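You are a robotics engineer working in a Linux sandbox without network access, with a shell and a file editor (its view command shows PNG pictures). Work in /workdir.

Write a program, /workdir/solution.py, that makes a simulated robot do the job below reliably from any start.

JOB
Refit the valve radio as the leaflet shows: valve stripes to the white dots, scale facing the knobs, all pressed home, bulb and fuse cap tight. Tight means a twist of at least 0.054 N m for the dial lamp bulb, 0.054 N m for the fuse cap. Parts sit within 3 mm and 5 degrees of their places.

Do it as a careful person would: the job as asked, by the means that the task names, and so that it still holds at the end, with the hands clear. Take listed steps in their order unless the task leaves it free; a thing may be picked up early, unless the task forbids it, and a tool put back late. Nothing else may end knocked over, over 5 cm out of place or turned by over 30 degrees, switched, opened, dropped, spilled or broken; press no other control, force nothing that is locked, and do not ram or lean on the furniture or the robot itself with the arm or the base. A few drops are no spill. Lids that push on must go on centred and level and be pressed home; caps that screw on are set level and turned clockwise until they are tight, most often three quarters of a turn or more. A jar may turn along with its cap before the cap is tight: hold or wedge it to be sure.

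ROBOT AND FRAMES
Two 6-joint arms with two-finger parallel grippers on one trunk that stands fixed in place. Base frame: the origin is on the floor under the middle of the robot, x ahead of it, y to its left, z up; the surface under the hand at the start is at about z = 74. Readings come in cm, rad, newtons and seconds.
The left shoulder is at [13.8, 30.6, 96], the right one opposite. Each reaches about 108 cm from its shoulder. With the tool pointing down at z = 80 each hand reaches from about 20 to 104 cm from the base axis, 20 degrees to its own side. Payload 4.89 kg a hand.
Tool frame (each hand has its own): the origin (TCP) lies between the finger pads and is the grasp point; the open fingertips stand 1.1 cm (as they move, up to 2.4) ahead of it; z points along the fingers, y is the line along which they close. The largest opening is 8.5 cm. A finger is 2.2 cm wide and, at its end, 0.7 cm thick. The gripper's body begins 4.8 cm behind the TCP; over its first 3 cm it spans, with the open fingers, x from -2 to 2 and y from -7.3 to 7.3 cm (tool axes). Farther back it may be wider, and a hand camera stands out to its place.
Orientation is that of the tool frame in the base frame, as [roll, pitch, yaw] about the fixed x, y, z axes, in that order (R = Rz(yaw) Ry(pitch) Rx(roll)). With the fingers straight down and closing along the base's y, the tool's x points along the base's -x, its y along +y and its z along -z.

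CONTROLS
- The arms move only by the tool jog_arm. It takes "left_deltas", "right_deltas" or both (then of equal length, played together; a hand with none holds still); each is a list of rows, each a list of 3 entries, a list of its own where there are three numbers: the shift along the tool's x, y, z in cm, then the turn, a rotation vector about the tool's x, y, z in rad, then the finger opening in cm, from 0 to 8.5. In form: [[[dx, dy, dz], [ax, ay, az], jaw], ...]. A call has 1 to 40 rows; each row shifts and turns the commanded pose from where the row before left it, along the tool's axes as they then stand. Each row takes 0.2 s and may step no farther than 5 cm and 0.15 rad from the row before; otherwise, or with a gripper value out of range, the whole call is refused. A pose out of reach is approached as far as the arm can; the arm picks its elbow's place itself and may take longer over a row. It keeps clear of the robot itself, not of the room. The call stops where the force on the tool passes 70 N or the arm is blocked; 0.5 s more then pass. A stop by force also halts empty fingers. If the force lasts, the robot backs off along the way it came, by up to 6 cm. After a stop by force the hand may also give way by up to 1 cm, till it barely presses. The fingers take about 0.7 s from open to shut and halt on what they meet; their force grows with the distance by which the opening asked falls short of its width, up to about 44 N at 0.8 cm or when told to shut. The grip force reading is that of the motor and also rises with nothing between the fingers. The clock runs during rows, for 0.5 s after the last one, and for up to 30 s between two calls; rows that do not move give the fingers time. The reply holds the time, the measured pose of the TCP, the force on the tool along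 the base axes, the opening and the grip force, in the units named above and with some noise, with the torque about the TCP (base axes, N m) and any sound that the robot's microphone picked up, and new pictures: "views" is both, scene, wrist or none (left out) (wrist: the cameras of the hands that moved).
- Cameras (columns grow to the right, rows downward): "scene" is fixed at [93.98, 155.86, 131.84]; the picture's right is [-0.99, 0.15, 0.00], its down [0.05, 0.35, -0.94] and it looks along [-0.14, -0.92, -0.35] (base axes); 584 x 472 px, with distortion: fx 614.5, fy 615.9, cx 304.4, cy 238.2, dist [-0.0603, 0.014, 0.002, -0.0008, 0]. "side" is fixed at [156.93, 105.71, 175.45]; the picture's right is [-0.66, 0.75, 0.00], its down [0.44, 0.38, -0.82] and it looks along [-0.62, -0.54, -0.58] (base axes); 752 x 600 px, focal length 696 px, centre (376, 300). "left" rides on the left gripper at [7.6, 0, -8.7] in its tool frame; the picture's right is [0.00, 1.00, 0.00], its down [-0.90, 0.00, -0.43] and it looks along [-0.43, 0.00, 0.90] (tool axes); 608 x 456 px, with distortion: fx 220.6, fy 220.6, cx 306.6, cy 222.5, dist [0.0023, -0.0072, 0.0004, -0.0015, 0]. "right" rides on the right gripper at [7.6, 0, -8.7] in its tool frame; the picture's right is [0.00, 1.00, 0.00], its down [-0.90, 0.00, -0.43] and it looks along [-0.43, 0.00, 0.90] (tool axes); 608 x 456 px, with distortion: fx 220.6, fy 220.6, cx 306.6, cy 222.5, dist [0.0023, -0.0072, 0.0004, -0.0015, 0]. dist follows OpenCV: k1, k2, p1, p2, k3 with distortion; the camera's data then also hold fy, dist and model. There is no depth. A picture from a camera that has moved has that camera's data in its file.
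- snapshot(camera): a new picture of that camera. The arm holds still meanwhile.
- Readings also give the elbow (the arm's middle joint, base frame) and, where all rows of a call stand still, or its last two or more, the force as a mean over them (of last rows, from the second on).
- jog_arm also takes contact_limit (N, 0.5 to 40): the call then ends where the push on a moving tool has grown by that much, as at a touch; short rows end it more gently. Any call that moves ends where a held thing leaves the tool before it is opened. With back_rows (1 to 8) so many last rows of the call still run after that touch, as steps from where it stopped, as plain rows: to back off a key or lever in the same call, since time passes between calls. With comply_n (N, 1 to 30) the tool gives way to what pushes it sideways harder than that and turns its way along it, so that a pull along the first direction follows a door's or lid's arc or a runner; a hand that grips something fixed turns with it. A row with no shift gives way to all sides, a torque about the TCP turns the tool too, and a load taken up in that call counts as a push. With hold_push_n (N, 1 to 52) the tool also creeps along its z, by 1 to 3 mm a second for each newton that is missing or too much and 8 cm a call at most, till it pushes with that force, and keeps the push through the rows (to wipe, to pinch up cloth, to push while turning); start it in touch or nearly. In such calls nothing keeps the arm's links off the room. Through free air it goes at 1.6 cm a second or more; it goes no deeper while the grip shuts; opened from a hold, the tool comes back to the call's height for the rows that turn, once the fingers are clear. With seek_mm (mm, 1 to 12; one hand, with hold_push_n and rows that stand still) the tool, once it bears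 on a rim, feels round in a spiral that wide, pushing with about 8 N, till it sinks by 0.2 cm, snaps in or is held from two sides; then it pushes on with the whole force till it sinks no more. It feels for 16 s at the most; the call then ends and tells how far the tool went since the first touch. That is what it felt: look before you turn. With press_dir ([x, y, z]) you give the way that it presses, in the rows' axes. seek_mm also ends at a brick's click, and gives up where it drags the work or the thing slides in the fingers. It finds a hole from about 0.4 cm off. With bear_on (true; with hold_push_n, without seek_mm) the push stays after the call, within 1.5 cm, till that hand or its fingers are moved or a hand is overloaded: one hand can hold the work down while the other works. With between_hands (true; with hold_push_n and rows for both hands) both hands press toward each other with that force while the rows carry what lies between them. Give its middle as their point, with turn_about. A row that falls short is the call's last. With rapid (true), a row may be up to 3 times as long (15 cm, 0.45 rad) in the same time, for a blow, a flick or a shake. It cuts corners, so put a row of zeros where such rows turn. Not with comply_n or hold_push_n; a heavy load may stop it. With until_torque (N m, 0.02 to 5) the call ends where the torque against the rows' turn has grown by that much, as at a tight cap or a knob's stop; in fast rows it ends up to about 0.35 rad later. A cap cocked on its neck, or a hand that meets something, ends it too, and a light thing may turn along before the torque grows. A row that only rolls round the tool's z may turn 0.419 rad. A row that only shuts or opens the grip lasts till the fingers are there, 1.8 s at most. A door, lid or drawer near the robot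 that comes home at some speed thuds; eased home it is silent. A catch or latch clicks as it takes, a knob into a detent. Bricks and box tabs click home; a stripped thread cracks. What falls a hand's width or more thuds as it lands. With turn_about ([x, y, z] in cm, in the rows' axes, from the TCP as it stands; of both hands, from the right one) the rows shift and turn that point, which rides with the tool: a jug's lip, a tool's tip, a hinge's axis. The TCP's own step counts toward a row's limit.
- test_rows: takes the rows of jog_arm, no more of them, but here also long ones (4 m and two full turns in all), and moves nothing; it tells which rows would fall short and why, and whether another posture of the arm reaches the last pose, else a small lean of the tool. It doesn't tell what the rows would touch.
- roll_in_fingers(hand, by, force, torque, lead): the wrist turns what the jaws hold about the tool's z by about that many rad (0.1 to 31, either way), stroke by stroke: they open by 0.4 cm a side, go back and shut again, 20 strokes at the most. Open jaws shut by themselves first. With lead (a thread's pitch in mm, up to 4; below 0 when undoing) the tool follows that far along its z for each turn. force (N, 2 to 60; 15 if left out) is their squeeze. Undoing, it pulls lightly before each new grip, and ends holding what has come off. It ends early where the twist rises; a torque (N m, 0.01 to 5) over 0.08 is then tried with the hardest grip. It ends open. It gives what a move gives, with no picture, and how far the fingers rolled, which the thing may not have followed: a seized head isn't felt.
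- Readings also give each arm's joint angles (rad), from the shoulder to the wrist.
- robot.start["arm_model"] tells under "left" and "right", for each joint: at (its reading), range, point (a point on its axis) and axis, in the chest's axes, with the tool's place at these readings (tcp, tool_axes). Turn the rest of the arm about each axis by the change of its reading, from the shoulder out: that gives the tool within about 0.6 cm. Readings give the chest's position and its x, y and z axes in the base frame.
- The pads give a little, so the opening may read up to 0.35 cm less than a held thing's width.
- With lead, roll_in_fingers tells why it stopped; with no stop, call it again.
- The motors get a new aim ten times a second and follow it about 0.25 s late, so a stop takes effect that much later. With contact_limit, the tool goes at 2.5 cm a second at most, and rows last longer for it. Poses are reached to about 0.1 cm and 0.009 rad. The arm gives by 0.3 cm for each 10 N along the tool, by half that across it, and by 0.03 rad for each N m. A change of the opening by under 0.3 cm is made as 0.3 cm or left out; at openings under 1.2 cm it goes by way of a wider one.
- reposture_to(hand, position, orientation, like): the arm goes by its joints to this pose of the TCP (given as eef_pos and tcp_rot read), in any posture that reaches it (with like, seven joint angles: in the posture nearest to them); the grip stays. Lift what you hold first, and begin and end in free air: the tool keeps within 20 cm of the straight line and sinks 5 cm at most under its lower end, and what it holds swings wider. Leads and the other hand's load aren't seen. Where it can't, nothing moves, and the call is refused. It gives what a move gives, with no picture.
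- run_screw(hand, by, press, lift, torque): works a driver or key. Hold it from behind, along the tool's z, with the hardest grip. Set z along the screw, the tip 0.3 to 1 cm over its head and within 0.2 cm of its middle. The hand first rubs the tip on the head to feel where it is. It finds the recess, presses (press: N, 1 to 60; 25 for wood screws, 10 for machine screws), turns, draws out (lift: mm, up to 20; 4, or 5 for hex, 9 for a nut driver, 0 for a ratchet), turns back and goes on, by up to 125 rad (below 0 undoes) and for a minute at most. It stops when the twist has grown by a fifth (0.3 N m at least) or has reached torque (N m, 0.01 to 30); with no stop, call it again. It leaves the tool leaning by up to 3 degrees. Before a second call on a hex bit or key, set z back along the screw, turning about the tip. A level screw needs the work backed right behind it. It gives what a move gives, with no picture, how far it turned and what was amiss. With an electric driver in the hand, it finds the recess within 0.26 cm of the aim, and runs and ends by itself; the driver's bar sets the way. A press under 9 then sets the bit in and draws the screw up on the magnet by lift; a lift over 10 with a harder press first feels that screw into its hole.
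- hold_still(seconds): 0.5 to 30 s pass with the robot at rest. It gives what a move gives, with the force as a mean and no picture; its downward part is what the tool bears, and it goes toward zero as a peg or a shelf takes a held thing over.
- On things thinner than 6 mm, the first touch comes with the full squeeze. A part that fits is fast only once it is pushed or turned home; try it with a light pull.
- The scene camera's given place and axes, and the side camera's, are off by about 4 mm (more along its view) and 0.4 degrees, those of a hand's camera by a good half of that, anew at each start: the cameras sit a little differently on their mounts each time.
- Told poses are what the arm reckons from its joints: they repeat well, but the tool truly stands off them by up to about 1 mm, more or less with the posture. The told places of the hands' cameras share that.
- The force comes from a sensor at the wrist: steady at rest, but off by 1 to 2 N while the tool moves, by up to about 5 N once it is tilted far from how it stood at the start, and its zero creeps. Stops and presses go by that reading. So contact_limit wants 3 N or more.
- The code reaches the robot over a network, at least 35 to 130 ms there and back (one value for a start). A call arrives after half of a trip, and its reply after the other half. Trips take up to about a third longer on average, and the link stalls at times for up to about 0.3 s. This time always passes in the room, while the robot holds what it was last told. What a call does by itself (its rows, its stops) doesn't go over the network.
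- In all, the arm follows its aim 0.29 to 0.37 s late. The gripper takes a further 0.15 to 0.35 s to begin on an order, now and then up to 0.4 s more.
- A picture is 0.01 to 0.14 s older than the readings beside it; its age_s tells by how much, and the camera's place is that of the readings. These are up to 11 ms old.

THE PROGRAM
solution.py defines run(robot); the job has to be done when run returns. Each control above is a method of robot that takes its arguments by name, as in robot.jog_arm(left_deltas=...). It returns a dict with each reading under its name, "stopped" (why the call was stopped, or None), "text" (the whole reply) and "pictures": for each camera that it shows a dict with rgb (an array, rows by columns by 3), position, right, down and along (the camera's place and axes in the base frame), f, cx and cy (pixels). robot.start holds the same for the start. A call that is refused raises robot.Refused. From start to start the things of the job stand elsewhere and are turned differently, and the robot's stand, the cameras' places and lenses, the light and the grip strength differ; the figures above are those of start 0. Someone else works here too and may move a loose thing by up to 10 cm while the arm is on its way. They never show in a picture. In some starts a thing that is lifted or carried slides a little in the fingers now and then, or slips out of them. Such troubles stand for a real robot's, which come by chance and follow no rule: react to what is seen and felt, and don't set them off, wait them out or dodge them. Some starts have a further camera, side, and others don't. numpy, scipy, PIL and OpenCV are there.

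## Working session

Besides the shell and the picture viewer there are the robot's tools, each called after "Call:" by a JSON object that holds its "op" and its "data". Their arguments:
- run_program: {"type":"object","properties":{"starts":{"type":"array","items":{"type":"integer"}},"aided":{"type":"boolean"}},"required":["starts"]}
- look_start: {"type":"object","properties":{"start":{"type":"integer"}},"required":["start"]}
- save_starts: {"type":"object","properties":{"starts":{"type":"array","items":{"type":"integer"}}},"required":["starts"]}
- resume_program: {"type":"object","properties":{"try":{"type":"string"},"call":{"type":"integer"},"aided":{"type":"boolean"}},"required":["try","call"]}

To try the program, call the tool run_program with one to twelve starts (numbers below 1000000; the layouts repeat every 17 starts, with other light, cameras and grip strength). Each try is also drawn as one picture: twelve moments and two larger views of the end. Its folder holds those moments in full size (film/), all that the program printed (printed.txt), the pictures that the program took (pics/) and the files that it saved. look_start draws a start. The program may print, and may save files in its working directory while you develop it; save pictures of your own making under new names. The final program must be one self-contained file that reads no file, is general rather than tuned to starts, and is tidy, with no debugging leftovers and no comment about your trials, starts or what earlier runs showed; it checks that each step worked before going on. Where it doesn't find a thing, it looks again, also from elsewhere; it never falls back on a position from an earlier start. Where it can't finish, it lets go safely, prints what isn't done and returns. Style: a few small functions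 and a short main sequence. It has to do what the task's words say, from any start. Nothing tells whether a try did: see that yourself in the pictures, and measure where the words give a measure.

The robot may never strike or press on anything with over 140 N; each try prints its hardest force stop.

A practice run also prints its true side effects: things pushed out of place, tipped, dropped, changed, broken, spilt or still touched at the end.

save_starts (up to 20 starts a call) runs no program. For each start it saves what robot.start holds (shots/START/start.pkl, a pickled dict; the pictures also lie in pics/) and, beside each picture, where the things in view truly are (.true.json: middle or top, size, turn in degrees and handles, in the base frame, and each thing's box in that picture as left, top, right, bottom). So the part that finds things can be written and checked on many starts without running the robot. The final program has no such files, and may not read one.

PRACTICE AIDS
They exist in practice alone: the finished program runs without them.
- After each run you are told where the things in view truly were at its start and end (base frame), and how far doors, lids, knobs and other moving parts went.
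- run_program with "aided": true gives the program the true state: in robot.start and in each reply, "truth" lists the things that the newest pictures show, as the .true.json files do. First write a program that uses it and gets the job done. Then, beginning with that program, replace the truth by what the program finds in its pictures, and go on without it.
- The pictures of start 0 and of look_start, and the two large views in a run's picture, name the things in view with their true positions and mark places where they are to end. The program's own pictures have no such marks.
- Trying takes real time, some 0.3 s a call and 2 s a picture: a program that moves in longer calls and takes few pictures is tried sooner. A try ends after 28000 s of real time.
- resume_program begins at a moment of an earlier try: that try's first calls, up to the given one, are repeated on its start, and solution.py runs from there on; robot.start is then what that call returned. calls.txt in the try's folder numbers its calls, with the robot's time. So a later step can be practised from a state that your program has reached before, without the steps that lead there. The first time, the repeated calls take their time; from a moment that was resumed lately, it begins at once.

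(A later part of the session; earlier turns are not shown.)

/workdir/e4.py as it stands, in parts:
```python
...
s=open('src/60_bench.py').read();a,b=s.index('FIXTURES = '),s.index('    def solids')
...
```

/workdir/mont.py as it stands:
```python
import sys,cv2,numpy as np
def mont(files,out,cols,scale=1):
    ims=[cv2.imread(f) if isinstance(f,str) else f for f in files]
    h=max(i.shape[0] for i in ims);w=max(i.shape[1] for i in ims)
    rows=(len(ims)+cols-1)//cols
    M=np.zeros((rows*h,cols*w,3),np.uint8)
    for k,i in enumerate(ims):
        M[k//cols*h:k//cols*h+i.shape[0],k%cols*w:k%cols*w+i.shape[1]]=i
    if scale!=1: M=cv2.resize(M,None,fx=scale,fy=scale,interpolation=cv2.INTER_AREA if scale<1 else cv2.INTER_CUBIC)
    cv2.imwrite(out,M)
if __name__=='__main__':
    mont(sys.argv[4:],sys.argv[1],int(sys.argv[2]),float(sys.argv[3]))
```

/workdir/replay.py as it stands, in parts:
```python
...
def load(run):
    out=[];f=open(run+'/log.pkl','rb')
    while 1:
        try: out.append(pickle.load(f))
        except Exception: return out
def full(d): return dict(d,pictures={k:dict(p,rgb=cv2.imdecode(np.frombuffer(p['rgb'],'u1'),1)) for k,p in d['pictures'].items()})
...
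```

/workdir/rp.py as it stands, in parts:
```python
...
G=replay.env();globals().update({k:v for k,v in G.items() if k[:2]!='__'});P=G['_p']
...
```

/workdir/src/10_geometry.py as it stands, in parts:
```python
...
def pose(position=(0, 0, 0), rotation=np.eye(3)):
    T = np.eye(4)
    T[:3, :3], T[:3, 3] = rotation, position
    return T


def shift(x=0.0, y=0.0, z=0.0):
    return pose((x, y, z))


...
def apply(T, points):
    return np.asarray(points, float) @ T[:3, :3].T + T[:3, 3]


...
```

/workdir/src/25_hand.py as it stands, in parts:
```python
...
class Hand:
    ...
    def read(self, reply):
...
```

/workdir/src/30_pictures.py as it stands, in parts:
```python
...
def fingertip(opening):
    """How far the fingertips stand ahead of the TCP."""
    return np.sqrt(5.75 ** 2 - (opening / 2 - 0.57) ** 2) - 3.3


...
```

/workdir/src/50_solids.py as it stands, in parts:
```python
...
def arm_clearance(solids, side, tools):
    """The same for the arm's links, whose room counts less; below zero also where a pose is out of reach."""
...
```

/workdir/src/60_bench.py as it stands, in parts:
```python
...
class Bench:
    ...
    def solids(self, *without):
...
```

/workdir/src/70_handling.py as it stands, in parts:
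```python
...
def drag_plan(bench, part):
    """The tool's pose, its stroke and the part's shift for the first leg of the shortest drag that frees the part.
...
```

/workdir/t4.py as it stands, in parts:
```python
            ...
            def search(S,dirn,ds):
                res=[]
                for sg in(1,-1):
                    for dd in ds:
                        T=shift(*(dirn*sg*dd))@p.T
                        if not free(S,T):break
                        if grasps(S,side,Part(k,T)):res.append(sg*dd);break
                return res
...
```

View /workdir/runs/037_start124/film.png

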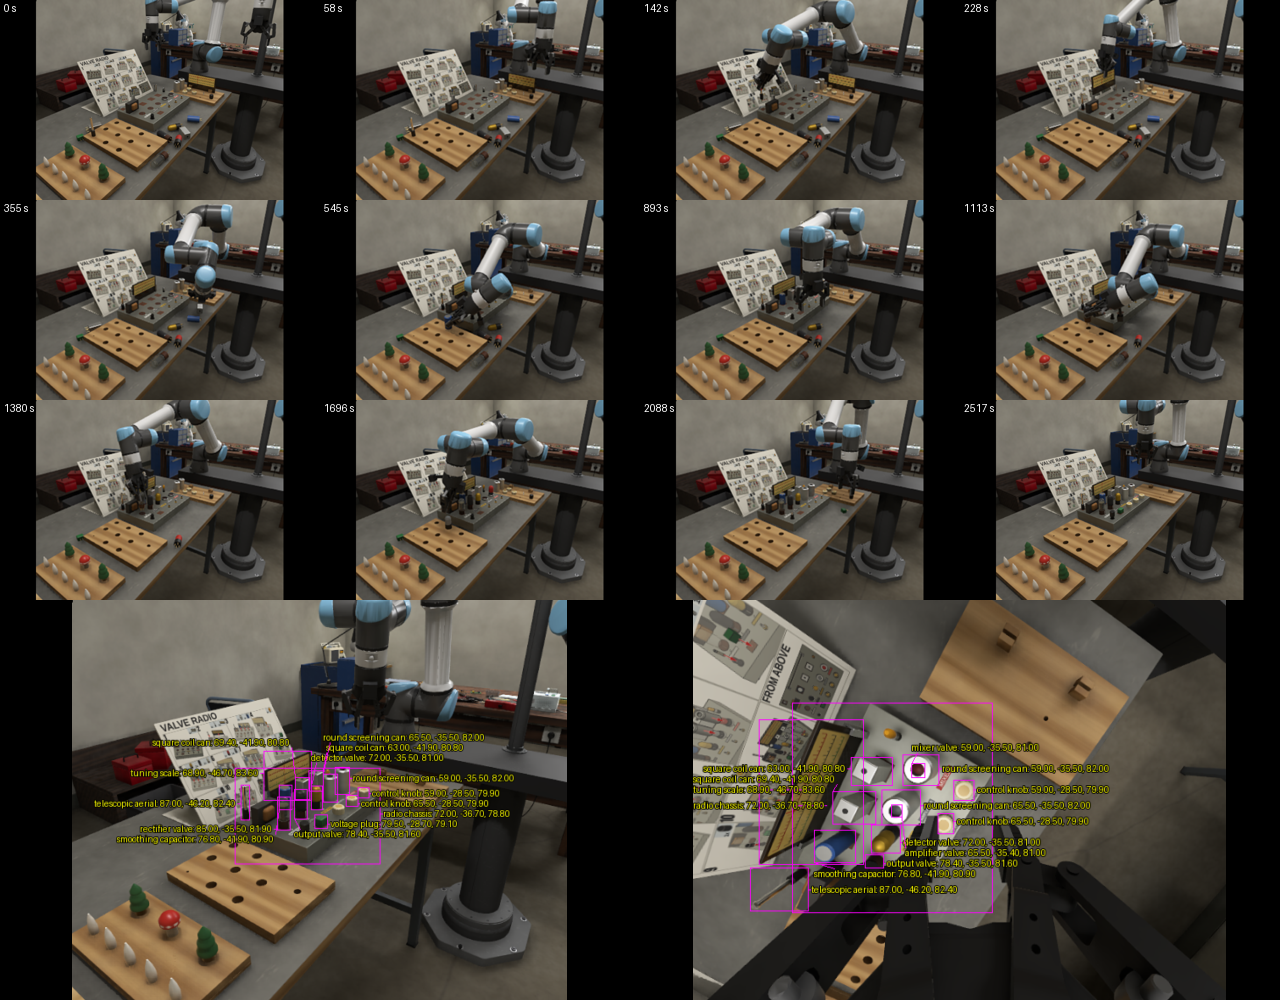

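```bash
cd /workdir; python - <<'EOF' 2>&1 | tail -40
import replay
for n,name,kw,d in replay.load('runs/037_start124'):
    if 'leant' in d.get('text',''): print(n,name,{k:(v if 'deltas' not in k else len(v)) for k,v in kw.items()});print(d['text'][:900])
EOF
grep -h "arm touched" runs/0[23]*/log.txt | wc -l; grep -l "arm touched" runs/0[23]*/log.txt; echo; sed -n '/fit #4/,/fit #5/p' runs/037_start129/log.txt | cut -c1-170 | head -60;  echo; sed -n '/fit #4/,/fit #5/p' runs/037_start135/log.txt | cut -c1-170 | grep -v "Hand.seek" | head -70
```

```text
left_grasp_force: 0.2
left_joint angles: [-0.89, -0.747, 0.0, 2.009, 1.262, 1.571, -0.89]
left_elbow: [-11.6, 19.1, 127.2]
right_eef_pos: [99.08, -47.42, 77.34]
right_tcp_rot: [-3.133, -0.58, -0.4]
right_wrist_force: [0.3, 0.2, 1.1]
right_mean force: [0.37, 0.43, 1.28]
right_torque: [0.0, 0.09, -0.05]
right_opening: 0.0
right_grasp_force: 22.6
right_joint angles: [-0.173, 1.14, 0.0, 1.014, 2.723, 1.684, -2.951]
right_elbow: [44.21, -47.99, 113.69]
right joints allow a turn about the tool's z of: [5.934, 0.0]
the right forearm leant on something, up to 55 N
chest position: [-0.04, 0.07, 96.0]
chest axes: [[1.0, 0.0, 0.0006], [0.0, 1.0, -0.0009], [-0.0006, 0.0009, 1.0]]
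hardest press 
1169 jog_arm {'right_deltas': 1}
time: 2000.1
left_eef_pos: [28.05, 47.92, 114.9]
left_tcp_rot: [3.141, 0.0, 3.141]
left_wrist_force: [-0.1, -0.3, 0.5]
left_torque: [0.04, -0.03, 0.02]
left_opening: 8.52
left_grasp_force: 0.2
left_joint angles: [-0.892, -0.747, 0.0, 2.009, 1.262, 1.571, -0.89]
left_elbow: [-11.6, 19.1, 127.2]
right_eef_pos: [98.69, -47.44, 77.18]
right_tcp_rot: [-3.138, -0.555, -0.388]
right_wrist_force: [0.4, 1.5, 0.9]
right_torque: [-0.17, 0.1, -0.14]
right_opening: 0.0
right_grasp_force: 22.6
right_joint angles: [-0.175, 1.131, 0.0, 1.023, 2.697, 1.679, -2.96]
right_elbow: [43.99, -48.02, 114.11]
right joints allow a turn about the tool's z of: [5.934, 0.0]
the right forearm leant on something, up to 55 N
chest position: [0.02, -0.0, 96.0]
chest axes: [[1.0, 0.0, -0.0001], [0.0, 1.0, 0.0], [0.0001, 0.0, 1.0]]
hardest press of base, trunk or arm so far: 55 N
1
runs/037_start124/log.txt

 309  493s c 72 fit #4 capacitor
 309  493s c 72   inspect capacitor
 313  500s c 73     Bench.find_parts -> capacitor (107.91 43.04 75.53 ax-35 el0) r1.00 
 313  500s c 73     pin_roll -> 156 -> (107.91 43.04 75.53 ax-35 el0)
 313  500s c 73   inspect -> (107.91 43.04 75.53 ax-35 el0) roll_known True 
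 313  500s c 83   next_move -> 31 options; tilt130 z1.7 x1.3 w3.06 sl0.7 c6.0 goal(50.31 18.36 75.53 ax85 el0) seat=False
 316  521s c 83   close_in -> True (107.92 43.07 75.53 ax-35 el0) 
 316  521s c 83   pick tilt130 z1.7 x1.3 w3.06 sl0.7 c6.0 goal(50.31 18.36 75.53 ax85 el0)
 327  537s c 83   pick -> True open 3.07
 329  548s c 83   set_in ('(50.31 18.36 75.53 ax85 el0)', [0.0, 0.6, 2.2, 2.2])
 342  563s c 83     ease_down -> height -0.02 lever [ 0.31 -0.63] at [50.5  20.13 76.79]
 342  563s c 83     ease_down -> height -0.02 lever [ 0.31 -0.63] at [50.5  20.13 76.79]
 344  566s c 83   inspect capacitor
 348  575s c 84     Bench.find_parts -> capacitor (50.04 18.50 75.53 ax85 el0) r1.00 
 348  575s c 84     pin_roll -> 0 -> (50.04 18.50 75.53 ax85 el0)
 348  575s c 84   inspect -> (50.04 18.50 75.53 ax85 el0) roll_known True 
 348  575s c 86   next_move -> 536 options; tilt30 z5.9 x0.8 w3.06 sl0.7 c0.9 goal(86.68 49.36 75.10 up yaw-75 tilt0.0) seat=False
 350  584s c 86   close_in -> True (50.04 18.50 75.53 ax85 el0) 
 350  584s c 86   pick tilt30 z5.9 x0.8 w3.06 sl0.7 c0.9 goal(86.68 49.36 75.10 up yaw-75 tilt0.0)
 361  600s c 86   pick -> True open 3.04
 362  605s c 86   measure_load 
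 363  605s c 86   measure_load -> hold change [-0.05 -0.01 -0.02] [-0.06  0.42 -0.  ] deck [-0.02  0.09  0.  ] 
 363  605s c 86   set_in ('(86.67 49.33 75.10 up yaw-75 tilt0.0)', [1.3, 1.7, 3.0, 3.0])
 385  631s c 86     ease_down -> height 0.08 lever [ 0.22 -0.87] at [85.91 49.21 81.09]
 385  631s c 86     ease_down -> height 0.08 lever [-0.   -1.88] at [85.91 49.21 81.09]
 387  634s c 86   inspect capacitor
 391  642s c 87     Bench.find_parts -> capacitor (86.61 49.35 75.10 up yaw-75 tilt0.0) r1.00 
 391  642s c 87   inspect -> (86.61 49.35 75.10 up yaw-75 tilt0.0) roll_known True 
 391  642s c 88   next_move -> 1643 options; tilt0 z5.4 x0.0 w3.06 sl0.7 c-0.3 goal(83.93 24.66 77.35 up yaw-135 tilt0.0) seat=True
 393  650s c 88   close_in -> True (86.61 49.35 75.10 up yaw-75 tilt0.0) 
 393  650s c 88   pick tilt0 z5.4 x0.0 w3.06 sl0.7 c-0.3 goal(83.93 24.66 77.35 up yaw-135 tilt0.0)
 404  666s c 88   pick -> True open 3.07
 405  670s c 88   measure_load 
 406  670s c 89   measure_load -> hold change [ 0.01 -0.03 -0.02] [-0.15  0.02  0.  ] deck [ 0.03 -0.06  0.  ] 
 406  670s c 89   set_in ('(83.87 24.69 77.35 up yaw-135 tilt0.0)', [1.25, 1.65, 8.0, 27.0])
 413  695s c 89     Hand.seek -> sunk 0.01 at [83.94 24.69 83.95] 
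 415  703s c 89     feel_socket -> False H 1.25 (83.94 24.75 78.60 up yaw-146 tilt0.4)
 423  728s c 89     Hand.seek -> sunk 0.05 at [83.88 24.7  83.92] 
 425  736s c 89     feel_socket -> False H 1.21 (83.88 24.81 78.56 up yaw-169 tilt0.3)
 433  761s c 89     Hand.seek -> sunk 0.28 at [83.91 24.39 83.72] 
 435  782s c 89     Hand.seek -> sunk 0.25 at [84.66 24.29 83.46] 
 435  782s c 89     feel_socket -> True H 0.73 (84.33 24.17 78.09 up yaw-165 tilt3.7)
 446  794s c 89     ease_down -> height 0.51 lever [0.15 0.52] at [84.69 24.03 83.24]
 448  798s c 89   press_home 
 466  819s c 89     ease_down -> height 0.93 lever [ 0.83 -0.99] at [83.88 24.67 87.81]
 500  856s c 89     ease_down -> height -2.30 lever [6. 4.] at [82.77 22.43 84.52]
 501  858s c 89     !! press_home it does not sit home
 501  858s c 89   recover 
 503  860s c 89   inspect capacitor
 507  868s c 92     Bench.find_parts -> capacitor (82.21 27.25 80.13 ax-79 el0) r0.64 
 507  868s c 92     pin_roll -> 0 -> (82.21 27.25 80.13 ax-79 el0)
 507  868s c 92   inspect -> (82.21 27.25 80.13 ax-79 el0) roll_known True 
 507  868s c101   next_move -> 94 options; tilt90 z3.6 x2.1 w3.06 sl0.7 c5.5 goal(47.25 23.02 75.53 ax-19 el0) seat=False
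 509  882s c101   close_in -> True (82.22 27.24 80.13 ax-79 el0) 
 509  882s c101   pick tilt90 z3.6 x2.1 w3.06 sl0.7 c5.5 goal(47.25 23.02 75.53 ax-19 el0)
 516  893s c101   pick -> True open 3.04
 517  897s c101   set_in ('(47.25 23.02 75.53 ax-19 el0)', [0.0, 0.6, 2.2, 2.2])
 528  910s c101     ease_down -> height 0.05 lever [ 0.   -0.34] at [50.7  21.85 77.7 ]
 528  910s c101     ease_down -> height 0.05 lever [ 0.   -0.34] at [50.7  21.85 77.7 ]
 530  914s c101   inspect capacitor

 314  507s c 76 fit #4 capacitor
 314  507s c 76   inspect capacitor
 318  513s c 77     Bench.find_parts -> capacitor (105.67 39.17 75.53 ax66 el0) r1.00 
 318  513s c 78     pin_roll -> 15 -> (105.67 39.17 75.53 ax66 el0)
 318  513s c 78   inspect -> (105.67 39.17 75.53 ax66 el0) roll_known True 
 318  513s c 88   next_move -> 15 options; tilt90 z3.5 x0.7 w7.05 sl0.7 c6.4 goal(54.86 35.82 75.53 ax36 el0) seat=False
 320  532s c 88   close_in -> True (105.67 39.18 75.53 ax65 el0) 
 320  532s c 88   pick tilt90 z3.5 x0.7 w7.05 sl0.7 c6.4 goal(54.86 35.82 75.53 ax36 el0)
 328  544s c 88   pick -> True open 7.08
 329  549s c 88   set_in ('(54.86 35.82 75.53 ax36 el0)', [0.0, 0.6, 2.2, 2.2])
 337  559s c 88     ease_down -> height -0.02 lever [ 2.07 -2.07] at [57.52 38.16 76.14]
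 337  559s c 88     ease_down -> height -0.02 lever [ 2.07 -2.07] at [57.52 38.16 76.14]
 339  562s c 88   inspect capacitor
 343  572s c 88     Bench.find_parts -> capacitor (54.75 35.98 75.53 ax36 el0) r1.00 
 343  572s c 90     pin_roll -> -0 -> (54.75 35.98 75.53 ax36 el0)
 343  572s c 90   inspect -> (54.75 35.98 75.53 ax36 el0) roll_known True 
 343  572s c 92   next_move -> 392 options; tilt50 z4.7 x1.3 w3.06 sl0.7 c1.8 goal(82.97 54.68 75.10 up yaw103 tilt0.0) seat=False
 345  581s c 92   close_in -> True (54.75 35.98 75.53 ax36 el0) 
 345  581s c 92   pick tilt50 z4.7 x1.3 w3.06 sl0.7 c1.8 goal(82.97 54.68 75.10 up yaw103 tilt0.0)
 350  590s c 92   pick -> True open 3.08
 351  595s c 92   measure_load 
 352  595s c 92     pin_roll -> 14 -> (83.01 54.48 78.41 up yaw117 tilt0.3)
 352  595s c 92   measure_load -> hold change [ 0.   -0.01 -0.03] [-0.09 -0.03 14.5 ] deck [ 0. -0.  0.] 
 352  595s c 92   set_in ('(82.93 54.71 75.10 up yaw118 tilt0.0)', [1.3, 1.7, 3.0, 3.0])
 371  618s c 92     ease_down -> height 0.13 lever [1.88 2.19] at [81.69 54.29 79.97]
 371  618s c 92     ease_down -> height 0.13 lever [1.88 2.19] at [81.69 54.29 79.97]
 373  621s c 92   inspect capacitor
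 377  630s c 93     Bench.find_parts -> capacitor (82.89 54.72 75.10 up yaw118 tilt0.0) r1.00 
 377  630s c 93   inspect -> (82.89 54.72 75.10 up yaw118 tilt0.0) roll_known True 
 377  630s c 94   next_move -> 1729 options; tilt0 z5.4 x0.0 w3.06 sl0.7 c-0.3 goal(80.47 28.17 77.35 up yaw45 tilt0.0) seat=True
 379  636s c 95   close_in -> True (82.90 54.73 75.10 up yaw118 tilt0.0) 
 379  636s c 95   pick tilt0 z5.4 x0.0 w3.06 sl0.7 c-0.3 goal(80.47 28.17 77.35 up yaw45 tilt0.0)
 390  652s c 95   pick -> True open 3.05
 391  656s c 95   measure_load 
 392  656s c 95   measure_load -> hold change [-0.  0. -0.] [0.04 0.   0.  ] deck [-0.01  0.    0.  ] 
 392  656s c 95   set_in ('(80.47 28.20 77.35 up yaw45 tilt0.0)', [1.25, 1.65, 8.0, 27.0])
 399  685s c 95     feel_socket -> False H 3.43 (80.43 28.18 80.78 up yaw33 tilt0.3)
 409  718s c 95     feel_socket -> False H 3.39 (80.49 28.07 80.74 up yaw11 tilt0.1)
 419  751s c 95     feel_socket -> False H 3.34 (79.75 28.18 80.69 up yaw-11 tilt0.3)
 426  782s c 95     feel_socket -> False H 3.29 (80.08 28.18 80.64 up yaw34 tilt0.3)
 436  815s c 95     feel_socket -> False H 3.11 (81.23 27.50 80.46 up yaw34 tilt1.0)
 444  846s c 95     feel_socket -> False H 3.21 (80.53 28.24 80.56 up yaw34 tilt0.1)
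 454  879s c 95     feel_socket -> False H 3.14 (80.38 27.78 80.49 up yaw34 tilt0.4)
 455  880s c 95     !! set_in it did not go in
 455  880s c 95   recover 
 457  886s c 96     measure_load 
 458  886s c 96     measure_load -> hold change [-0.  0.  0.] [ 0.05  0.04 -0.  ] deck [-0.  0.  0.] 
 458  886s c 96     set_in ('(88.04 49.21 75.10 up yaw103 tilt0.0)', [1.3, 1.7, 3.0, 3.0])
 464  892s c 96       ease_down -> height 3.52 lever [-0.25 -1.25] at [88.01 49.25 83.99]
 476  922s c 96       ease_down -> height 3.51 lever [-2.55 -0.21] at [87.72 49.03 83.99]
 486  949s c 96       ease_down -> height 3.19 lever [ 0.83 -0.56] at [88.41 49.34 83.66]
 488  968s c 96       ease_down -> height 2.28 lever [-2.73  0.61] at [87.96 48.98 82.75]
 491  972s c 96   inspect capacitor
 495  978s c 98     Bench.find_parts -> capacitor (85.54 47.39 77.93 ax32 el0) r0.67 
 495  978s c 98     pin_roll -> 108 -> (85.54 47.39 77.93 ax32 el0)
 495  978s c 98   inspect -> (85.54 47.39 77.93 ax32 el0) roll_known True 
 495  978s c104   next_move -> 246 options; tilt75 z4.1 x1.6 w3.06 sl0.7 c4.8 goal(43.69 29.40 75.53 ax2 el0) seat=False
 497  990s c104   close_in -> True (85.51 47.43 77.93 ax31 el0) 
 497  990s c104   pick tilt75 z4.1 x1.6 w3.06 sl0.7 c4.8 goal(43.69 29.40 75.53 ax2 el0)
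 505 1002s c104   pick -> True open 3.05
 506 1007s c104   set_in ('(43.69 29.40 75.53 ax2 el0)', [0.0, 0.6, 2.2, 2.2])
 518 1021s c104     ease_down -> height -0.00 lever [-0.24  1.67] at [47.74 29.51 77.15]
 519 1022s c104     ease_down -> height -0.00 lever [0.81 1.08] at [47.75 29.51 77.14]
 521 1025s c104   inspect capacitor
 525 1032s c104     Bench.find_parts -> capacitor (43.79 29.44 75.53 ax1 el0) r1.00 
 525 1032s c104     pin_roll -> 0 -> (43.79 29.44 75.53 ax1 el0)
 525 1032s c104   inspect -> (43.79 29.44 75.53 ax1 el0) roll_known True 
 525 1032s c105   next_move -> 220 options; tilt50 z5.5 x1.3 w3.06 sl0.7 c1.9 goal(82.89 54.67 75.10 up yaw-137 tilt0.0) seat=False
 527 1037s c105   close_in -> True (43.79 29.45 75.53 ax1 el0) 
 527 1037s c105   pick tilt50 z5.5 x1.3 w3.06 sl0.7 c1.9 goal(82.89 54.67 75.10 up yaw-137 tilt0.0)
```

```bash
cd /workdir; cat > t124.py <<'EOF'
from rp import *
G['_log']=lambda *a:None
run='runs/037_start124';L=replay.load(run)
G['_R']=R=type('R',(),dict(r=None,start=replay.full(L[0][3]),truth={}))();b=G['_restore'](R,f'{run}/state_n1163.pkl')
p=b.parts[14];so=b.solids(p);tool,stroke,_=drag_plan(b,p)
print('planned',tool[:3,3],stroke,[arm_clearance(so,-1,shift(*stroke*s-d*Z)@tool[None]) for s in (0,.5,1) for d in (0,2)])
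for n,name,kw,d in L:
    if 1164<=n<=1169:
        T=pose(d['right_eef_pos'],Rotation.from_euler('xyz',d['right_tcp_rot']).as_matrix())
        c=[(arm_clearance([s],-1,T[None])[0],s[0][:3,3].round(0).tolist()) for s in so]
        print(n,T[:3,3],'tip z %.2f'%apply(T,Z*fingertip(0))[2],sorted(c)[:2],d['right_joint angles'])
EOF
python t124.py 2>&1 | tail; for f in runs/03[2-7]_start*/log.txt; do grep -A4 "press_home $" $f | awk -v f=$f '/press_home $/{if(l)print l; l=f; next} /ease_down/{if(!d)l=l" "$(NF>0?0:0)} ' >/dev/null; done; python - <<'EOF'
import glob,re
rows=[]
for f in sorted(glob.glob('/workdir/runs/0[23]*_start*/log.txt')):
    L=open(f).read().splitlines()
    for i,l in enumerate(L):
        if l.rstrip().endswith('press_home'):
            part=[k for k in L[:i] if ' fit #' in k][-1].split('#')[1];hs=[];bad=0;snap=0
            for k in L[i+1:i+6]:
                if 'ease_down' in k: hs.append(float(re.search(r'height (-?[\d.]+)',k).group(1)))
                elif 'heard' in k: snap='snap' in k
                else: bad='!!' in k;break
            if hs and 'fuse' not in part: rows.append((hs[0],hs[1:],part,bad,snap,f[14:-8]))
for r in sorted(rows):
    if r[0]>.35: print(r)
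print(len(rows))
EOF
```

```text
planned [108.79 -47.57  78.64] [-10.     0.24   0.  ] [array([0.81]), array([0.01]), array([0.84]), array([0.26]), array([0.34]), array([-0.45])]
1164 [108.74 -47.62  81.66] tip z 79.61 [(np.float64(1.3600000000000003), [41.0, -33.0, 77.0]), (np.float64(1.3600000000000003), [41.0, -27.0, 74.0])] [-0.155, 1.468, 0.0, 0.188, 2.203, 1.695, -2.936]
1165 [108.8  -47.56  79.27] tip z 77.22 [(np.float64(1.074288139343262), [87.0, -46.0, 82.0]), (np.float64(1.3600000000000003), [41.0, -33.0, 77.0])] [-0.154, 1.518, 0.0, 0.145, 2.208, 1.707, -2.939]
1166 [108.8  -47.55  79.27] tip z 77.22 [(np.float64(1.0744033432006839), [87.0, -46.0, 82.0]), (np.float64(1.3600000000000003), [41.0, -33.0, 77.0])] [-0.154, 1.518, 0.0, 0.145, 2.208, 1.705, -2.939]
1167 [108.81 -47.56  78.48] tip z 76.42 [(np.float64(0.7570851898193361), [87.0, -46.0, 82.0]), (np.float64(1.1891572570800784), [72.0, -63.0, 86.0])] [-0.155, 1.525, 0.0, 0.15, 2.22, 1.695, -2.936]
1168 [ 99.08 -47.42  77.34] tip z 75.31 [(np.float64(-0.3590344810485839), [69.0, -47.0, 84.0]), (np.float64(0.8857223129272462), [78.0, -36.0, 82.0])] [-0.173, 1.14, 0.0, 1.014, 2.723, 1.684, -2.951]
1169 [ 98.69 -47.44  77.18] tip z 75.12 [(np.float64(-0.2307485961914061), [69.0, -47.0, 84.0]), (np.float64(0.9969216918945314), [72.0, -63.0, 86.0])] [-0.175, 1.131, 0.0, 1.023, 2.697, 1.679, -2.96]
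(0.39, [-0.03], '14 plug', False, True, '037_start134')
(0.41, [-0.04], '14 plug', False, True, '034_start91')
(0.41, [-0.02], '2 coil can', False, True, '032_start73')
(0.42, [-0.02], '14 plug', False, True, '034_start90')
(0.42, [0.04], '3 coil can', False, True, '034_start88')
(0.43, [-0.0], '14 plug', False, True, '034_start95')
(0.43, [0.02], '14 plug', False, True, '032_start83')
(0.44, [-0.03], '14 plug', False, True, '034_start92')
(0.44, [-0.02], '10 amplifier', False, True, '032_start77')
(0.44, [0.04], '3 coil can', False, True, '034_start91')
(0.44, [0.1], '3 coil can', False, True, '037_start133')
(0.45, [-0.01], '3 coil can', False, True, '037_start124')
(0.45, [-0.0], '14 plug', False, True, '032_start84')
(0.45, [0.03], '14 plug', False, True, '035_start107')
(0.45, [0.06], '3 coil can', False, True, '035_start102')
(0.46, [0.03], '14 plug', False, True, '032_start82')
(0.47, [0.03], '0 aerial', False, True, '035_start105')
(0.47, [0.03], '14 plug', False, True, '032_start70')
(0.47, [0.04], '14 plug', False, True, '035_start110')
(0.47, [0.05], '14 plug', False, True, '032_start69')
(0.47, [0.05], '14 plug', False, True, '035_start109')
(0.47, [0.05], '3 coil can', False, True, '032_start72')
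(0.47, [0.05], '3 coil can', False, True, '034_start90')
(0.48, [0.02], '14 plug', False, True, '032_start81')
(0.48, [0.07], '2 coil can', False, True, '037_start127')
(0.49, [0.06], '3 coil can', False, True, '035_start108')
(0.49, [0.08], '3 coil can', False, True, '034_start85')
(0.5, [0.03], '14 plug', False, True, '032_start75')
(0.5, [0.04], '2 coil can', False, True, '031_start58')
(0.5, [0.06], '3 coil can', False, True, '034_start95')
(0.5, [0.09], '2 coil can', False, True, '035_start101')
(0.5, [0.1], '2 coil can', False, True, '035_start107')
(0.51, [-0.02], '6 detector', False, True, '031_start61')
(0.51, [0.08], '3 coil can', False, True, '037_start132')
(0.51, [0.09], '3 coil can', False, True, '031_start57')
(0.51, [0.09], '3 coil can', False, True, '035_start105')
(0.51, [0.09], '3 coil can', False, True, '037_start131')
(0.51, [0.1], '2 coil can', False, True, '032_start81')
(0.52, [0.06], '2 coil can', False, True, '034_start93')
(0.52, [0.09], '2 coil can', False, True, '032_start76')
(0.52, [0.09], '2 coil can', False, True, '035_start110')
(0.52, [0.14], '2 coil can', False, True, '034_start95')
(0.53, [0.09], '3 coil can', False, True, '032_start75')
(0.53, [0.2], '3 coil can', False, True, '037_start129')
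(0.54, [0.06], '3 coil can', False, True, '031_start58')
(0.54, [0.09], '2 coil can', False, True, '037_start135')
(0.54, [0.11], '2 coil can', False, True, '031_start61')
(0.54, [0.12], '2 coil can', False, True, '031_start56')
(0.54, [0.12], '3 coil can', False, True, '035_start100')
(0.54, [0.12], '3 coil can', False, True, '037_start135')
(0.55, [0.07], '3 coil can', False, True, '031_start56')
(0.55, [0.09], '2 coil can', False, True, '032_start75')
(0.55, [0.1], '3 coil can', False, True, '035_start107')
(0.55, [0.12], '2 coil can', False, True, '037_start125')
(0.55, [0.14], '3 coil can', False, True, '034_start94')
(0.56, [0.16], '3 coil can', False, True, '031_start61')
(0.58, [0.19], '3 coil can', False, True, '034_start97')
(0.6, [0.12], '2 coil can', False, True, '034_start94')
(0.61, [0.09], '3 coil can', False, True, '032_start81')
(0.65, [], '3 coil can', True, 0, '029_start48')
(0.93, [-2.3], '4 capacitor', True, 0, '037_start129')
(2.55, [], '1 scale', True, 0, '032_start82')
144
```

```bash
cd /workdir && ls && cat mk.sh && grep -n "part.pressed and height" -B25 -A25 src/80_main.py
```

```text
a1.py
a10.py
a11.py
a112.py
a115.py
a115b.py
a2.py
a3.py
a4.py
a5.py
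a6.py
a7.py
a8.py
a9.py
armd.py
b1.py
b2.py
ba0.pkl
ba0.py
bak
calls.py
closeev.py
col.pkl
col.py
dbg.py
dbg_wraps.py
dev.py
dp.py
dragre.py
dragstat.py
ds.py
e.py
e1.py
e2.py
e3.py
e37.py
e38.py
e39.py
e4.py
e40.py
e41.py
e5.py
e6.py
ed.py
en.py
ends.py
ex1.py
ex2.py
ex3.py
ex4.py
ex5.py
ex6.py
ex7.py
ex8.py
fake.py
fc.py
fin.py
fixstat.py
fixstat2.py
fk.sh
g1.py
geo.py
h1.py
h10.py
h11.py
h12.py
h2.py
h3.py
h4.py
h5.py
h6.py
h7.py
h8.py
h9.py
lab.py
labels.pkl
lf.py
lf2.py
lf3.py
lf4.py
lg.sh
lib0.py
m85.py
meas.py
mk.sh
mont.py
o1.py
o2.py
o3.py
o4.py
o5.py
o6.py
o7.py
o8.py
ortho.py
ovre.py
pf.py
pics
pl.sh
plain.py
q1.py
q2.py
redump.sh
replay.py
rp.py
runs
same.py
sch.py
shots
sm.py
solution.py
src
start0
t.py
t1.py
t124.py
t2.py
t3.py
t4.py
t5.py
t6.py
t7.py
tf.py
top.py
tx.py
v
x_drop.py
xlib.py
#!/bin/bash
# ./mk.sh [options as python dict]  -> debug build;  ./mk.sh final -> clean build
if [ "$1" == "final" ]; then cat src/[0-8]*.py > solution.py; else
(cat src/[0-8]*.py; echo; echo; echo "OPT=dict($1)"; cat dbg.py $EXTRA) > solution.py; fi
python -c "import ast;ast.parse(open('solution.py').read())"
2-
3-def from_above(bench, part, height, opening, rolls=(0,), tilt=0.0):
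4-    """A roomy tool pose that has the fingertips at this height of the seated part, or None."""
5-    side, solids = bench.hand.side, bench.solids(*[other for other in bench.parts if other.place == part.place])
6-    lean = turn(X * (np.pi + tilt)) @ shift(z=-fingertip(opening))
7-    tools = bench.seats(part)[0] @ np.array([flat(0, 0, height, yaw) for yaw in compass(36)]) @ lean
8-    room = np.min([approach_clearance(solids, side, tools @ turn(Z * roll), opening) for roll in rolls], 0)
9-    wrist = backward(side, np.r_[tools, [bench.hand.tool]])[0][:, 5]
10-    room[wrist[:-1] - max(rolls) < -ROLL_LIMIT] = -1
11-    merit = np.where(room > 0, room.clip(None, 1.0), -9) - 0.05 * abs(wrist[:-1] - wrist[-1])
12-    return tools[merit.argmax()] if room.max() > 0 else None
13-
14-
15-def press_home(bench, part):
16-    """Presses on the part's top with shut fingers, lightly where it only has to be felt."""
17-    tools = (from_above(bench, part, part.kind.height, 0.0, tilt=tilt) for tilt in (0, 0.15, 0.3))
18-    hand, tool = bench.hand, next((tool for tool in tools if tool is not None), None)
19-    if tool is None:
20-        raise Trouble("the hand has no room over it")
21-    hand.line(shift(z=max(0.0, tool[2, 3] + 2.5 - hand.tool[2, 3])) @ hand.tool)
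22-    hand.grip(0.0)
23-    travel(bench, shift(z=2.5) @ tool)
24-    hover(hand, shift(z=1.3) @ tool)
25-    snaps = hand.snaps
26-    height, _ = ease_down(hand, tool[2, 3], 12 if part.pressed else 5)
27:    if part.pressed and height < 1.0:
28-        height, _ = ease_down(hand, tool[2, 3], 45)
29-    hand.line(shift(z=3) @ tool, 1.0)
30-    if hand.snaps == snaps and not -0.4 < height < 0.22:
31-        raise Trouble("it does not sit home")
32-
33-
34-def final_twist(hand, width):
35-    """Turns on slowly; tells whether the measured twist got well over what counts as tight."""
36-    hand.tare()
37-    hand.grip(width - 0.3)
38-    for _ in range(16):
39-        hand.play([hand.tool @ turn(Z * 0.03)] * 2)
40-        if hand.torque[2] - hand.zero[1][2] > 0.1:
41-            return True
42-    return False
43-
44-
45-def screw_tight(bench, part):
46-    """Screws in the part that rests on its holder, in strokes as long as the room round it allows."""
47-    hand, kind, width = bench.hand, part.kind, part.kind.widths[0]
48-    for stroke in (2.6, 2.0, 1.5, 1.1, 0.7):
49-        tool = from_above(bench, part, kind.grip[1] - 0.9, width + 1.0, np.arange(-0.1, stroke + 0.6, 0.15))
50-        if tool is not None:
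51-            break
52-    else:
```

```bash
cd /workdir && grep -n "def drag_tool" -A95 src/70_handling.py; cat t124.py
```

```text
357:def drag_tool(bench, part, start, stroke):
358-    """A pose in which the shut fingertips bear on the part at start, and which stays clear over the stroke."""
359-    side, solids = bench.hand.side, bench.solids(part)
360-    for spot, tilts, yaws in drag_spots(bench, part, start, stroke):
361-        leans = [turn(Y * -np.radians(tilt)) @ turn(X * np.pi) @ shift(1.1 * (tilt > 0), 0, -fingertip(0))
362-                 @ turn(Z * camera) for tilt in tilts for camera in (0, np.pi)]
363-        tools = (np.array([flat(*spot, yaw) for yaw in compass(yaws)])[:, None] @ leans).reshape(-1, 4, 4)
364-        for share in (0, 0.5, 1):
365-            tools = tools[approach_clearance(solids, side, shift(*stroke * share - 0.15 * Z) @ tools, 0.0) > 0]
366-        if len(tools):
367-            room = np.minimum(*(approach_clearance(solids, side, at @ tools, 0.0) for at in (shift(), shift(*stroke))))
368-            costs = (np.arccos(-tools[:, 2, 2].clip(-1, 1)) + 0.3 * abs(tools[:, :3, 1] @ start[:3, 2])
369-                     + 2 * (0.5 - room).clip(0) + strain(backward(side, tools)[0]) / 3)
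370-            return tools[costs.argmin()]
371-    return None
372-
373-
374-def drag_ways(bench, part):
375-    """Lists of one or two straight legs, along and across the part or the rack, the least effort first.
376-
377-    Rolling a part toward the table's edge counts as a great effort."""
378-    own = np.arctan2(part.T[1, 2], part.T[0, 2])
379-    askew = (yaw_of(bench.frames["rack"]) - own + np.pi / 4) % (np.pi / 2) - np.pi / 4
380-    yaws = [own, own + askew] if abs(askew) > 0.03 and (part.kind.square or abs(askew) < 0.3) else [own]
381-    if part.kind.square:
382-        yaws += [yaw + np.pi / 2 for yaw in yaws]
383-    overshot = lambda a: part.middle + (a + 4 * np.sign(a)) * heading(own + np.pi / 2)
384-    is_risky = lambda a: a != 0 and not part.kind.square and not bench.on_table(overshot(a))
385-    effort = lambda step: 2.5 * abs(step[0]) + abs(step[1]) + 15 * is_risky(step[0])
386-    both_ways = lambda *lengths: [0] + [sign * length for length in lengths for sign in (1, -1)]
387-    steps = itertools.product(both_ways(0.8, 1.5, 2.5, 4), both_ways(1.5, 3, 5, 7, 10, 13, 16, 19, 22, 25))
388-    for (a, b), yaw in itertools.product(sorted(steps, key=effort)[1:], yaws):
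389-        across, along = a * heading(yaw + np.pi / 2), b * heading(yaw)
390-        yield from [[across, along], [along, across]] if a and b else [[across + along]]
391-
392-
393-def drag_stroke(part, leg, longest=10.0):
394-    """The tool's stroke and the part's shift for the beginning of a leg. A part that rolls goes half as far."""
395-    gearing = 1 if part.kind.square or abs(unit(leg) @ part.T[:3, 2]) > 0.5 else 2
396-    result = leg * min(1, (longest if gearing == 1 else 1.6) / np.linalg.norm(leg))
397-    return gearing * result, result
398-
399-
400-def drag_plan(bench, part):
401-    """The tool's pose, its stroke and the part's shift for the first leg of the shortest drag that frees the part.
402-
403-    Where the hand has no room for any whole leg, the beginning of one will do."""
404-    solids, moved, begun = bench.solids(part), lambda offset: shift(*offset) @ part.T, None
405-    has_room = functools.cache(lambda *offset: bench.has_room(part, moved(offset), 0.3))
406-    is_free = functools.cache(lambda *offset: any(
407-        grasp.slack > 0.3 for grasp in grasps(solids, bench.hand.side, replace(part, T=moved(offset)))))
408-    tool_for = functools.cache(lambda stop, stroke: drag_tool(bench, part, moved(stop), np.array(stroke)))
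409-
410-    def plan(stop, leg, *longest):
411-        stroke, result = drag_stroke(part, leg, *longest)
412-        tool = tool_for(tuple(stop), tuple(stroke))
413-        return None if tool is None else (tool, stroke, result)
414-
415-    for legs in drag_ways(bench, part):
416-        stops = np.cumsum([0 * Z] + legs, 0)
417-        way = [T[:3, 3].round(1) for A, B in zip(stops, stops[1:]) for T in between(shift(*A), shift(*B), 1.5)]
418-        if bench.on_table(part.middle + stops[-1]) and all(has_room(*offset) for offset in way) and is_free(*way[-1]):
419-            if all(map(plan, stops, legs)):
420-                return plan(stops[0], legs[0])
421-            if not begun and len(legs) == 1:
422-                begun = plan(stops[0], legs[0], 1.5)
423-    return begun
424-
425-
426-def drag(bench, part, tool, stroke, result):
427-    hand = bench.hand
428-    hand.jaw = 0.0
429-    travel(bench, shift(z=3) @ tool)
430-    hand.line(shift(z=0.6) @ tool, 1.0, rest=1)
431-    hand.tare()
432-    if hand.line(shift(z=-0.5) @ tool, 0.1, contact_limit=3):
433-        raise Trouble("the fingertips did not find it")
434-    end = shift(*stroke) @ hand.tool
435-    way = between(hand.tool, end, max(0.2, np.linalg.norm(stroke) / 30))
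436-    hand.bear([hand.tool] * 3 + way + [end] * 2, 3.5)
437-    part.T, part.roll_known = shift(*result) @ part.T, False
438-    hand.play(between(hand.tool, shift(z=0.6) @ hand.tool, 0.2) + [shift(z=3) @ hand.tool])
439-
440-
441-def in_the_way(bench, part):
442-    """Of the loose parts round it not yet moved for it, the nearest that can be grasped, or else the nearest."""
443-    apart = lambda other: np.linalg.norm((other.middle - part.middle)[:2])
444-    others = sorted((other for other in bench.loose_parts(part, *part.cleared) if apart(other) < 25), key=apart)
445-    if not others:
446-        raise Trouble("the fingers can't get at it")
447-    return next((other for other in others if grasps(bench.solids(other), bench.hand.side, other)), others[0])
448-
449-
450-def advance(bench, part, away=None):
451-    """Handles the part once: carries it on, drags it free or clears a neighbour away. Tells whether it is seated."""
452-    views = inspect(bench, part)
from rp import *
G['_log']=lambda *a:None
run='runs/037_start124';L=replay.load(run)
G['_R']=R=type('R',(),dict(r=None,start=replay.full(L[0][3]),truth={}))();b=G['_restore'](R,f'{run}/state_n1163.pkl')
p=b.parts[14];so=b.solids(p);tool,stroke,_=drag_plan(b,p)
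print('planned',tool[:3,3],stroke,[arm_clearance(so,-1,shift(*stroke*s-d*Z)@tool[None]) for s in (0,.5,1) for d in (0,2)])
for n,name,kw,d in L:
    if 1164<=n<=1169:
        T=pose(d['right_eef_pos'],Rotation.from_euler('xyz',d['right_tcp_rot']).as_matrix())
        c=[(arm_clearance([s],-1,T[None])[0],s[0][:3,3].round(0).tolist()) for s in so]
        print(n,T[:3,3],'tip z %.2f'%apply(T,Z*fingertip(0))[2],sorted(c)[:2],d['right_joint angles'])
```

```bash
cd /workdir && cat ed.py && grep -n "def arm_clearance" -A28 src/5*.py && grep -n "def approach_clearance" -A16 src/5*.py && time python t124.py 2>&1 | tail -12
```

```text
def sub(f,a,b,n=1):
    import glob
    f=glob.glob(f'/workdir/src/{f}*')[0] if f[0].isdigit() else f
    s=open(f).read();assert s.count(a)>=1,(f,a);assert n==0 or s.count(a)==n,(f,a,s.count(a));open(f,'w').write(s.replace(a,b))
def fn(f,name,new):
    "replace a top-level def (or a method if name starts with '.')"
    import glob,re
    f=glob.glob(f'/workdir/src/{f}*')[0];s=open(f).read()
    if name[0]=='.': m=re.search(r'^    def %s\(.*?(?=^    (def |@)|^\S|\Z)'%name[1:],s,re.S|re.M);tail='\n\n' if re.match(r'    \S',s[m.end():]) else '\n\n\n'
    else: m=re.search(r'^def %s\(.*?(?=^(def |@|class |# ---|[A-Z_]+ = )|\Z)'%name,s,re.S|re.M);tail='\n\n\n'
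    open(f,'w').write(s[:m.start()]+(new.strip('\n')+tail if new else '')+s[m.end():])
src/50_solids.py:93:def arm_clearance(solids, side, tools):
src/50_solids.py-94-    """The same for the arm's links, whose room counts less; below zero also where a pose is out of reach."""
src/50_solids.py-95-    joints, reachable = backward(side, tools)
src/50_solids.py-96-    elbow, end, first, second = forward(side, joints)[1]
src/50_solids.py-97-    beside = elbow + first - end
src/50_solids.py-98-    links = ((shoulder(side) + first - end, beside, 8.6, (0.7, 0.85)), (elbow, beside, 8.6, (0.3, 1.0, 1.4)),
src/50_solids.py-99-             (elbow, end, 4.6, (0.3, 0.42, 0.54, 0.66, 0.77)), (elbow, end, 6.2, (0.87, 1.03)),
src/50_solids.py-100-             (end, first, 4.6, (-0.2, 0.3, 0.65, 1.0)), (first, second, 4.6, (-0.15, 0.5, 1.1)),
src/50_solids.py-101-             (second, tools[:, :3, 3], 4.6, (-0.1,)))
src/50_solids.py-102-    centres, radii = zip(*[(A + (B - A) * share, radius) for A, B, radius, shares in links for share in shares])
src/50_solids.py-103-    return np.where(reachable, 0.4 * (distances(solids, np.stack(centres, 1), 12) - radii).min(1), -1.0)
src/50_solids.py-104-
src/50_solids.py-105-
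src/50_solids.py-106-def way_out(tools):
src/50_solids.py-107-    """The steepest way up along which the pads slide off what is between them."""
src/50_solids.py-108-    return unit(Z - tools[..., :3, 1] * tools[..., 2, 1, None])
src/50_solids.py-109-
src/50_solids.py-110-
src/50_solids.py-111-def backed_off(tools, distance):
src/50_solids.py-112-    moved = tools.copy()
src/50_solids.py-113-    moved[..., :3, 3] += way_out(tools) * distance
src/50_solids.py-114-    return moved
src/50_solids.py-115-
src/50_solids.py-116-
src/50_solids.py-117-def corner_clearance(solids, tools, opening):
src/50_solids.py-118-    """How far the solids' sharp top corners, which may fit between the balls, stay from the fingers."""
src/50_solids.py-119-    tops = [apply(T, patch(0, 0, 2 * x, 2 * y) + z * Z) for T, (x, y, z), rounding in solids if not rounding]
src/50_solids.py-120-    local = (np.concatenate(tops) - tools[:, None, :3, 3]) @ tools[:, :3, :3]
src/50_solids.py-121-    local[..., 1] = abs(local[..., 1])
src/50_solids.py:127:def approach_clearance(solids, side, tools, opening):
src/50_solids.py-128-    """The least clearance on the way down to each pose."""
src/50_solids.py-129-    if not len(tools):
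src/50_solids.py-130-        return np.zeros(0)
src/50_solids.py-131-    least = np.minimum(arm_clearance(solids, side, tools), arm_clearance(solids, side, backed_off(tools, HOVER)))
src/50_solids.py-132-    for distance in (0, 0.8, 2.0, 4.0, HOVER):
src/50_solids.py-133-        clear = least > -0.2
src/50_solids.py-134-        if not clear.any():
src/50_solids.py-135-            break
src/50_solids.py-136-        moved = backed_off(tools[clear], distance)
src/50_solids.py-137-        least[clear] = np.minimum(least[clear], clearance(solids, moved, gripper_balls(opening)))
src/50_solids.py-138-        if distance < 1:
src/50_solids.py-139-            least[clear] = np.minimum(least[clear], corner_clearance(solids, moved, opening))
src/50_solids.py-140-    return least
src/50_solids.py-141-
src/50_solids.py-142-
planned [108.79 -47.57  78.64] [-10.     0.24   0.  ] [array([0.81]), array([0.01]), array([0.84]), array([0.26]), array([0.34]), array([-0.45])]
1164 [108.74 -47.62  81.66] tip z 79.61 [(np.float64(1.3600000000000003), [41.0, -33.0, 77.0]), (np.float64(1.3600000000000003), [41.0, -27.0, 74.0])] [-0.155, 1.468, 0.0, 0.188, 2.203, 1.695, -2.936]
1165 [108.8  -47.56  79.27] tip z 77.22 [(np.float64(1.074288139343262), [87.0, -46.0, 82.0]), (np.float64(1.3600000000000003), [41.0, -33.0, 77.0])] [-0.154, 1.518, 0.0, 0.145, 2.208, 1.707, -2.939]
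1166 [108.8  -47.55  79.27] tip z 77.22 [(np.float64(1.0744033432006839), [87.0, -46.0, 82.0]), (np.float64(1.3600000000000003), [41.0, -33.0, 77.0])] [-0.154, 1.518, 0.0, 0.145, 2.208, 1.705, -2.939]
1167 [108.81 -47.56  78.48] tip z 76.42 [(np.float64(0.7570851898193361), [87.0, -46.0, 82.0]), (np.float64(1.1891572570800784), [72.0, -63.0, 86.0])] [-0.155, 1.525, 0.0, 0.15, 2.22, 1.695, -2.936]
1168 [ 99.08 -47.42  77.34] tip z 75.31 [(np.float64(-0.3590344810485839), [69.0, -47.0, 84.0]), (np.float64(0.8857223129272462), [78.0, -36.0, 82.0])] [-0.173, 1.14, 0.0, 1.014, 2.723, 1.684, -2.951]
1169 [ 98.69 -47.44  77.18] tip z 75.12 [(np.float64(-0.2307485961914061), [69.0, -47.0, 84.0]), (np.float64(0.9969216918945314), [72.0, -63.0, 86.0])] [-0.175, 1.131, 0.0, 1.023, 2.697, 1.679, -2.96]
real	0m6.097s
user	0m5.978s
sys	0m0.138s
```

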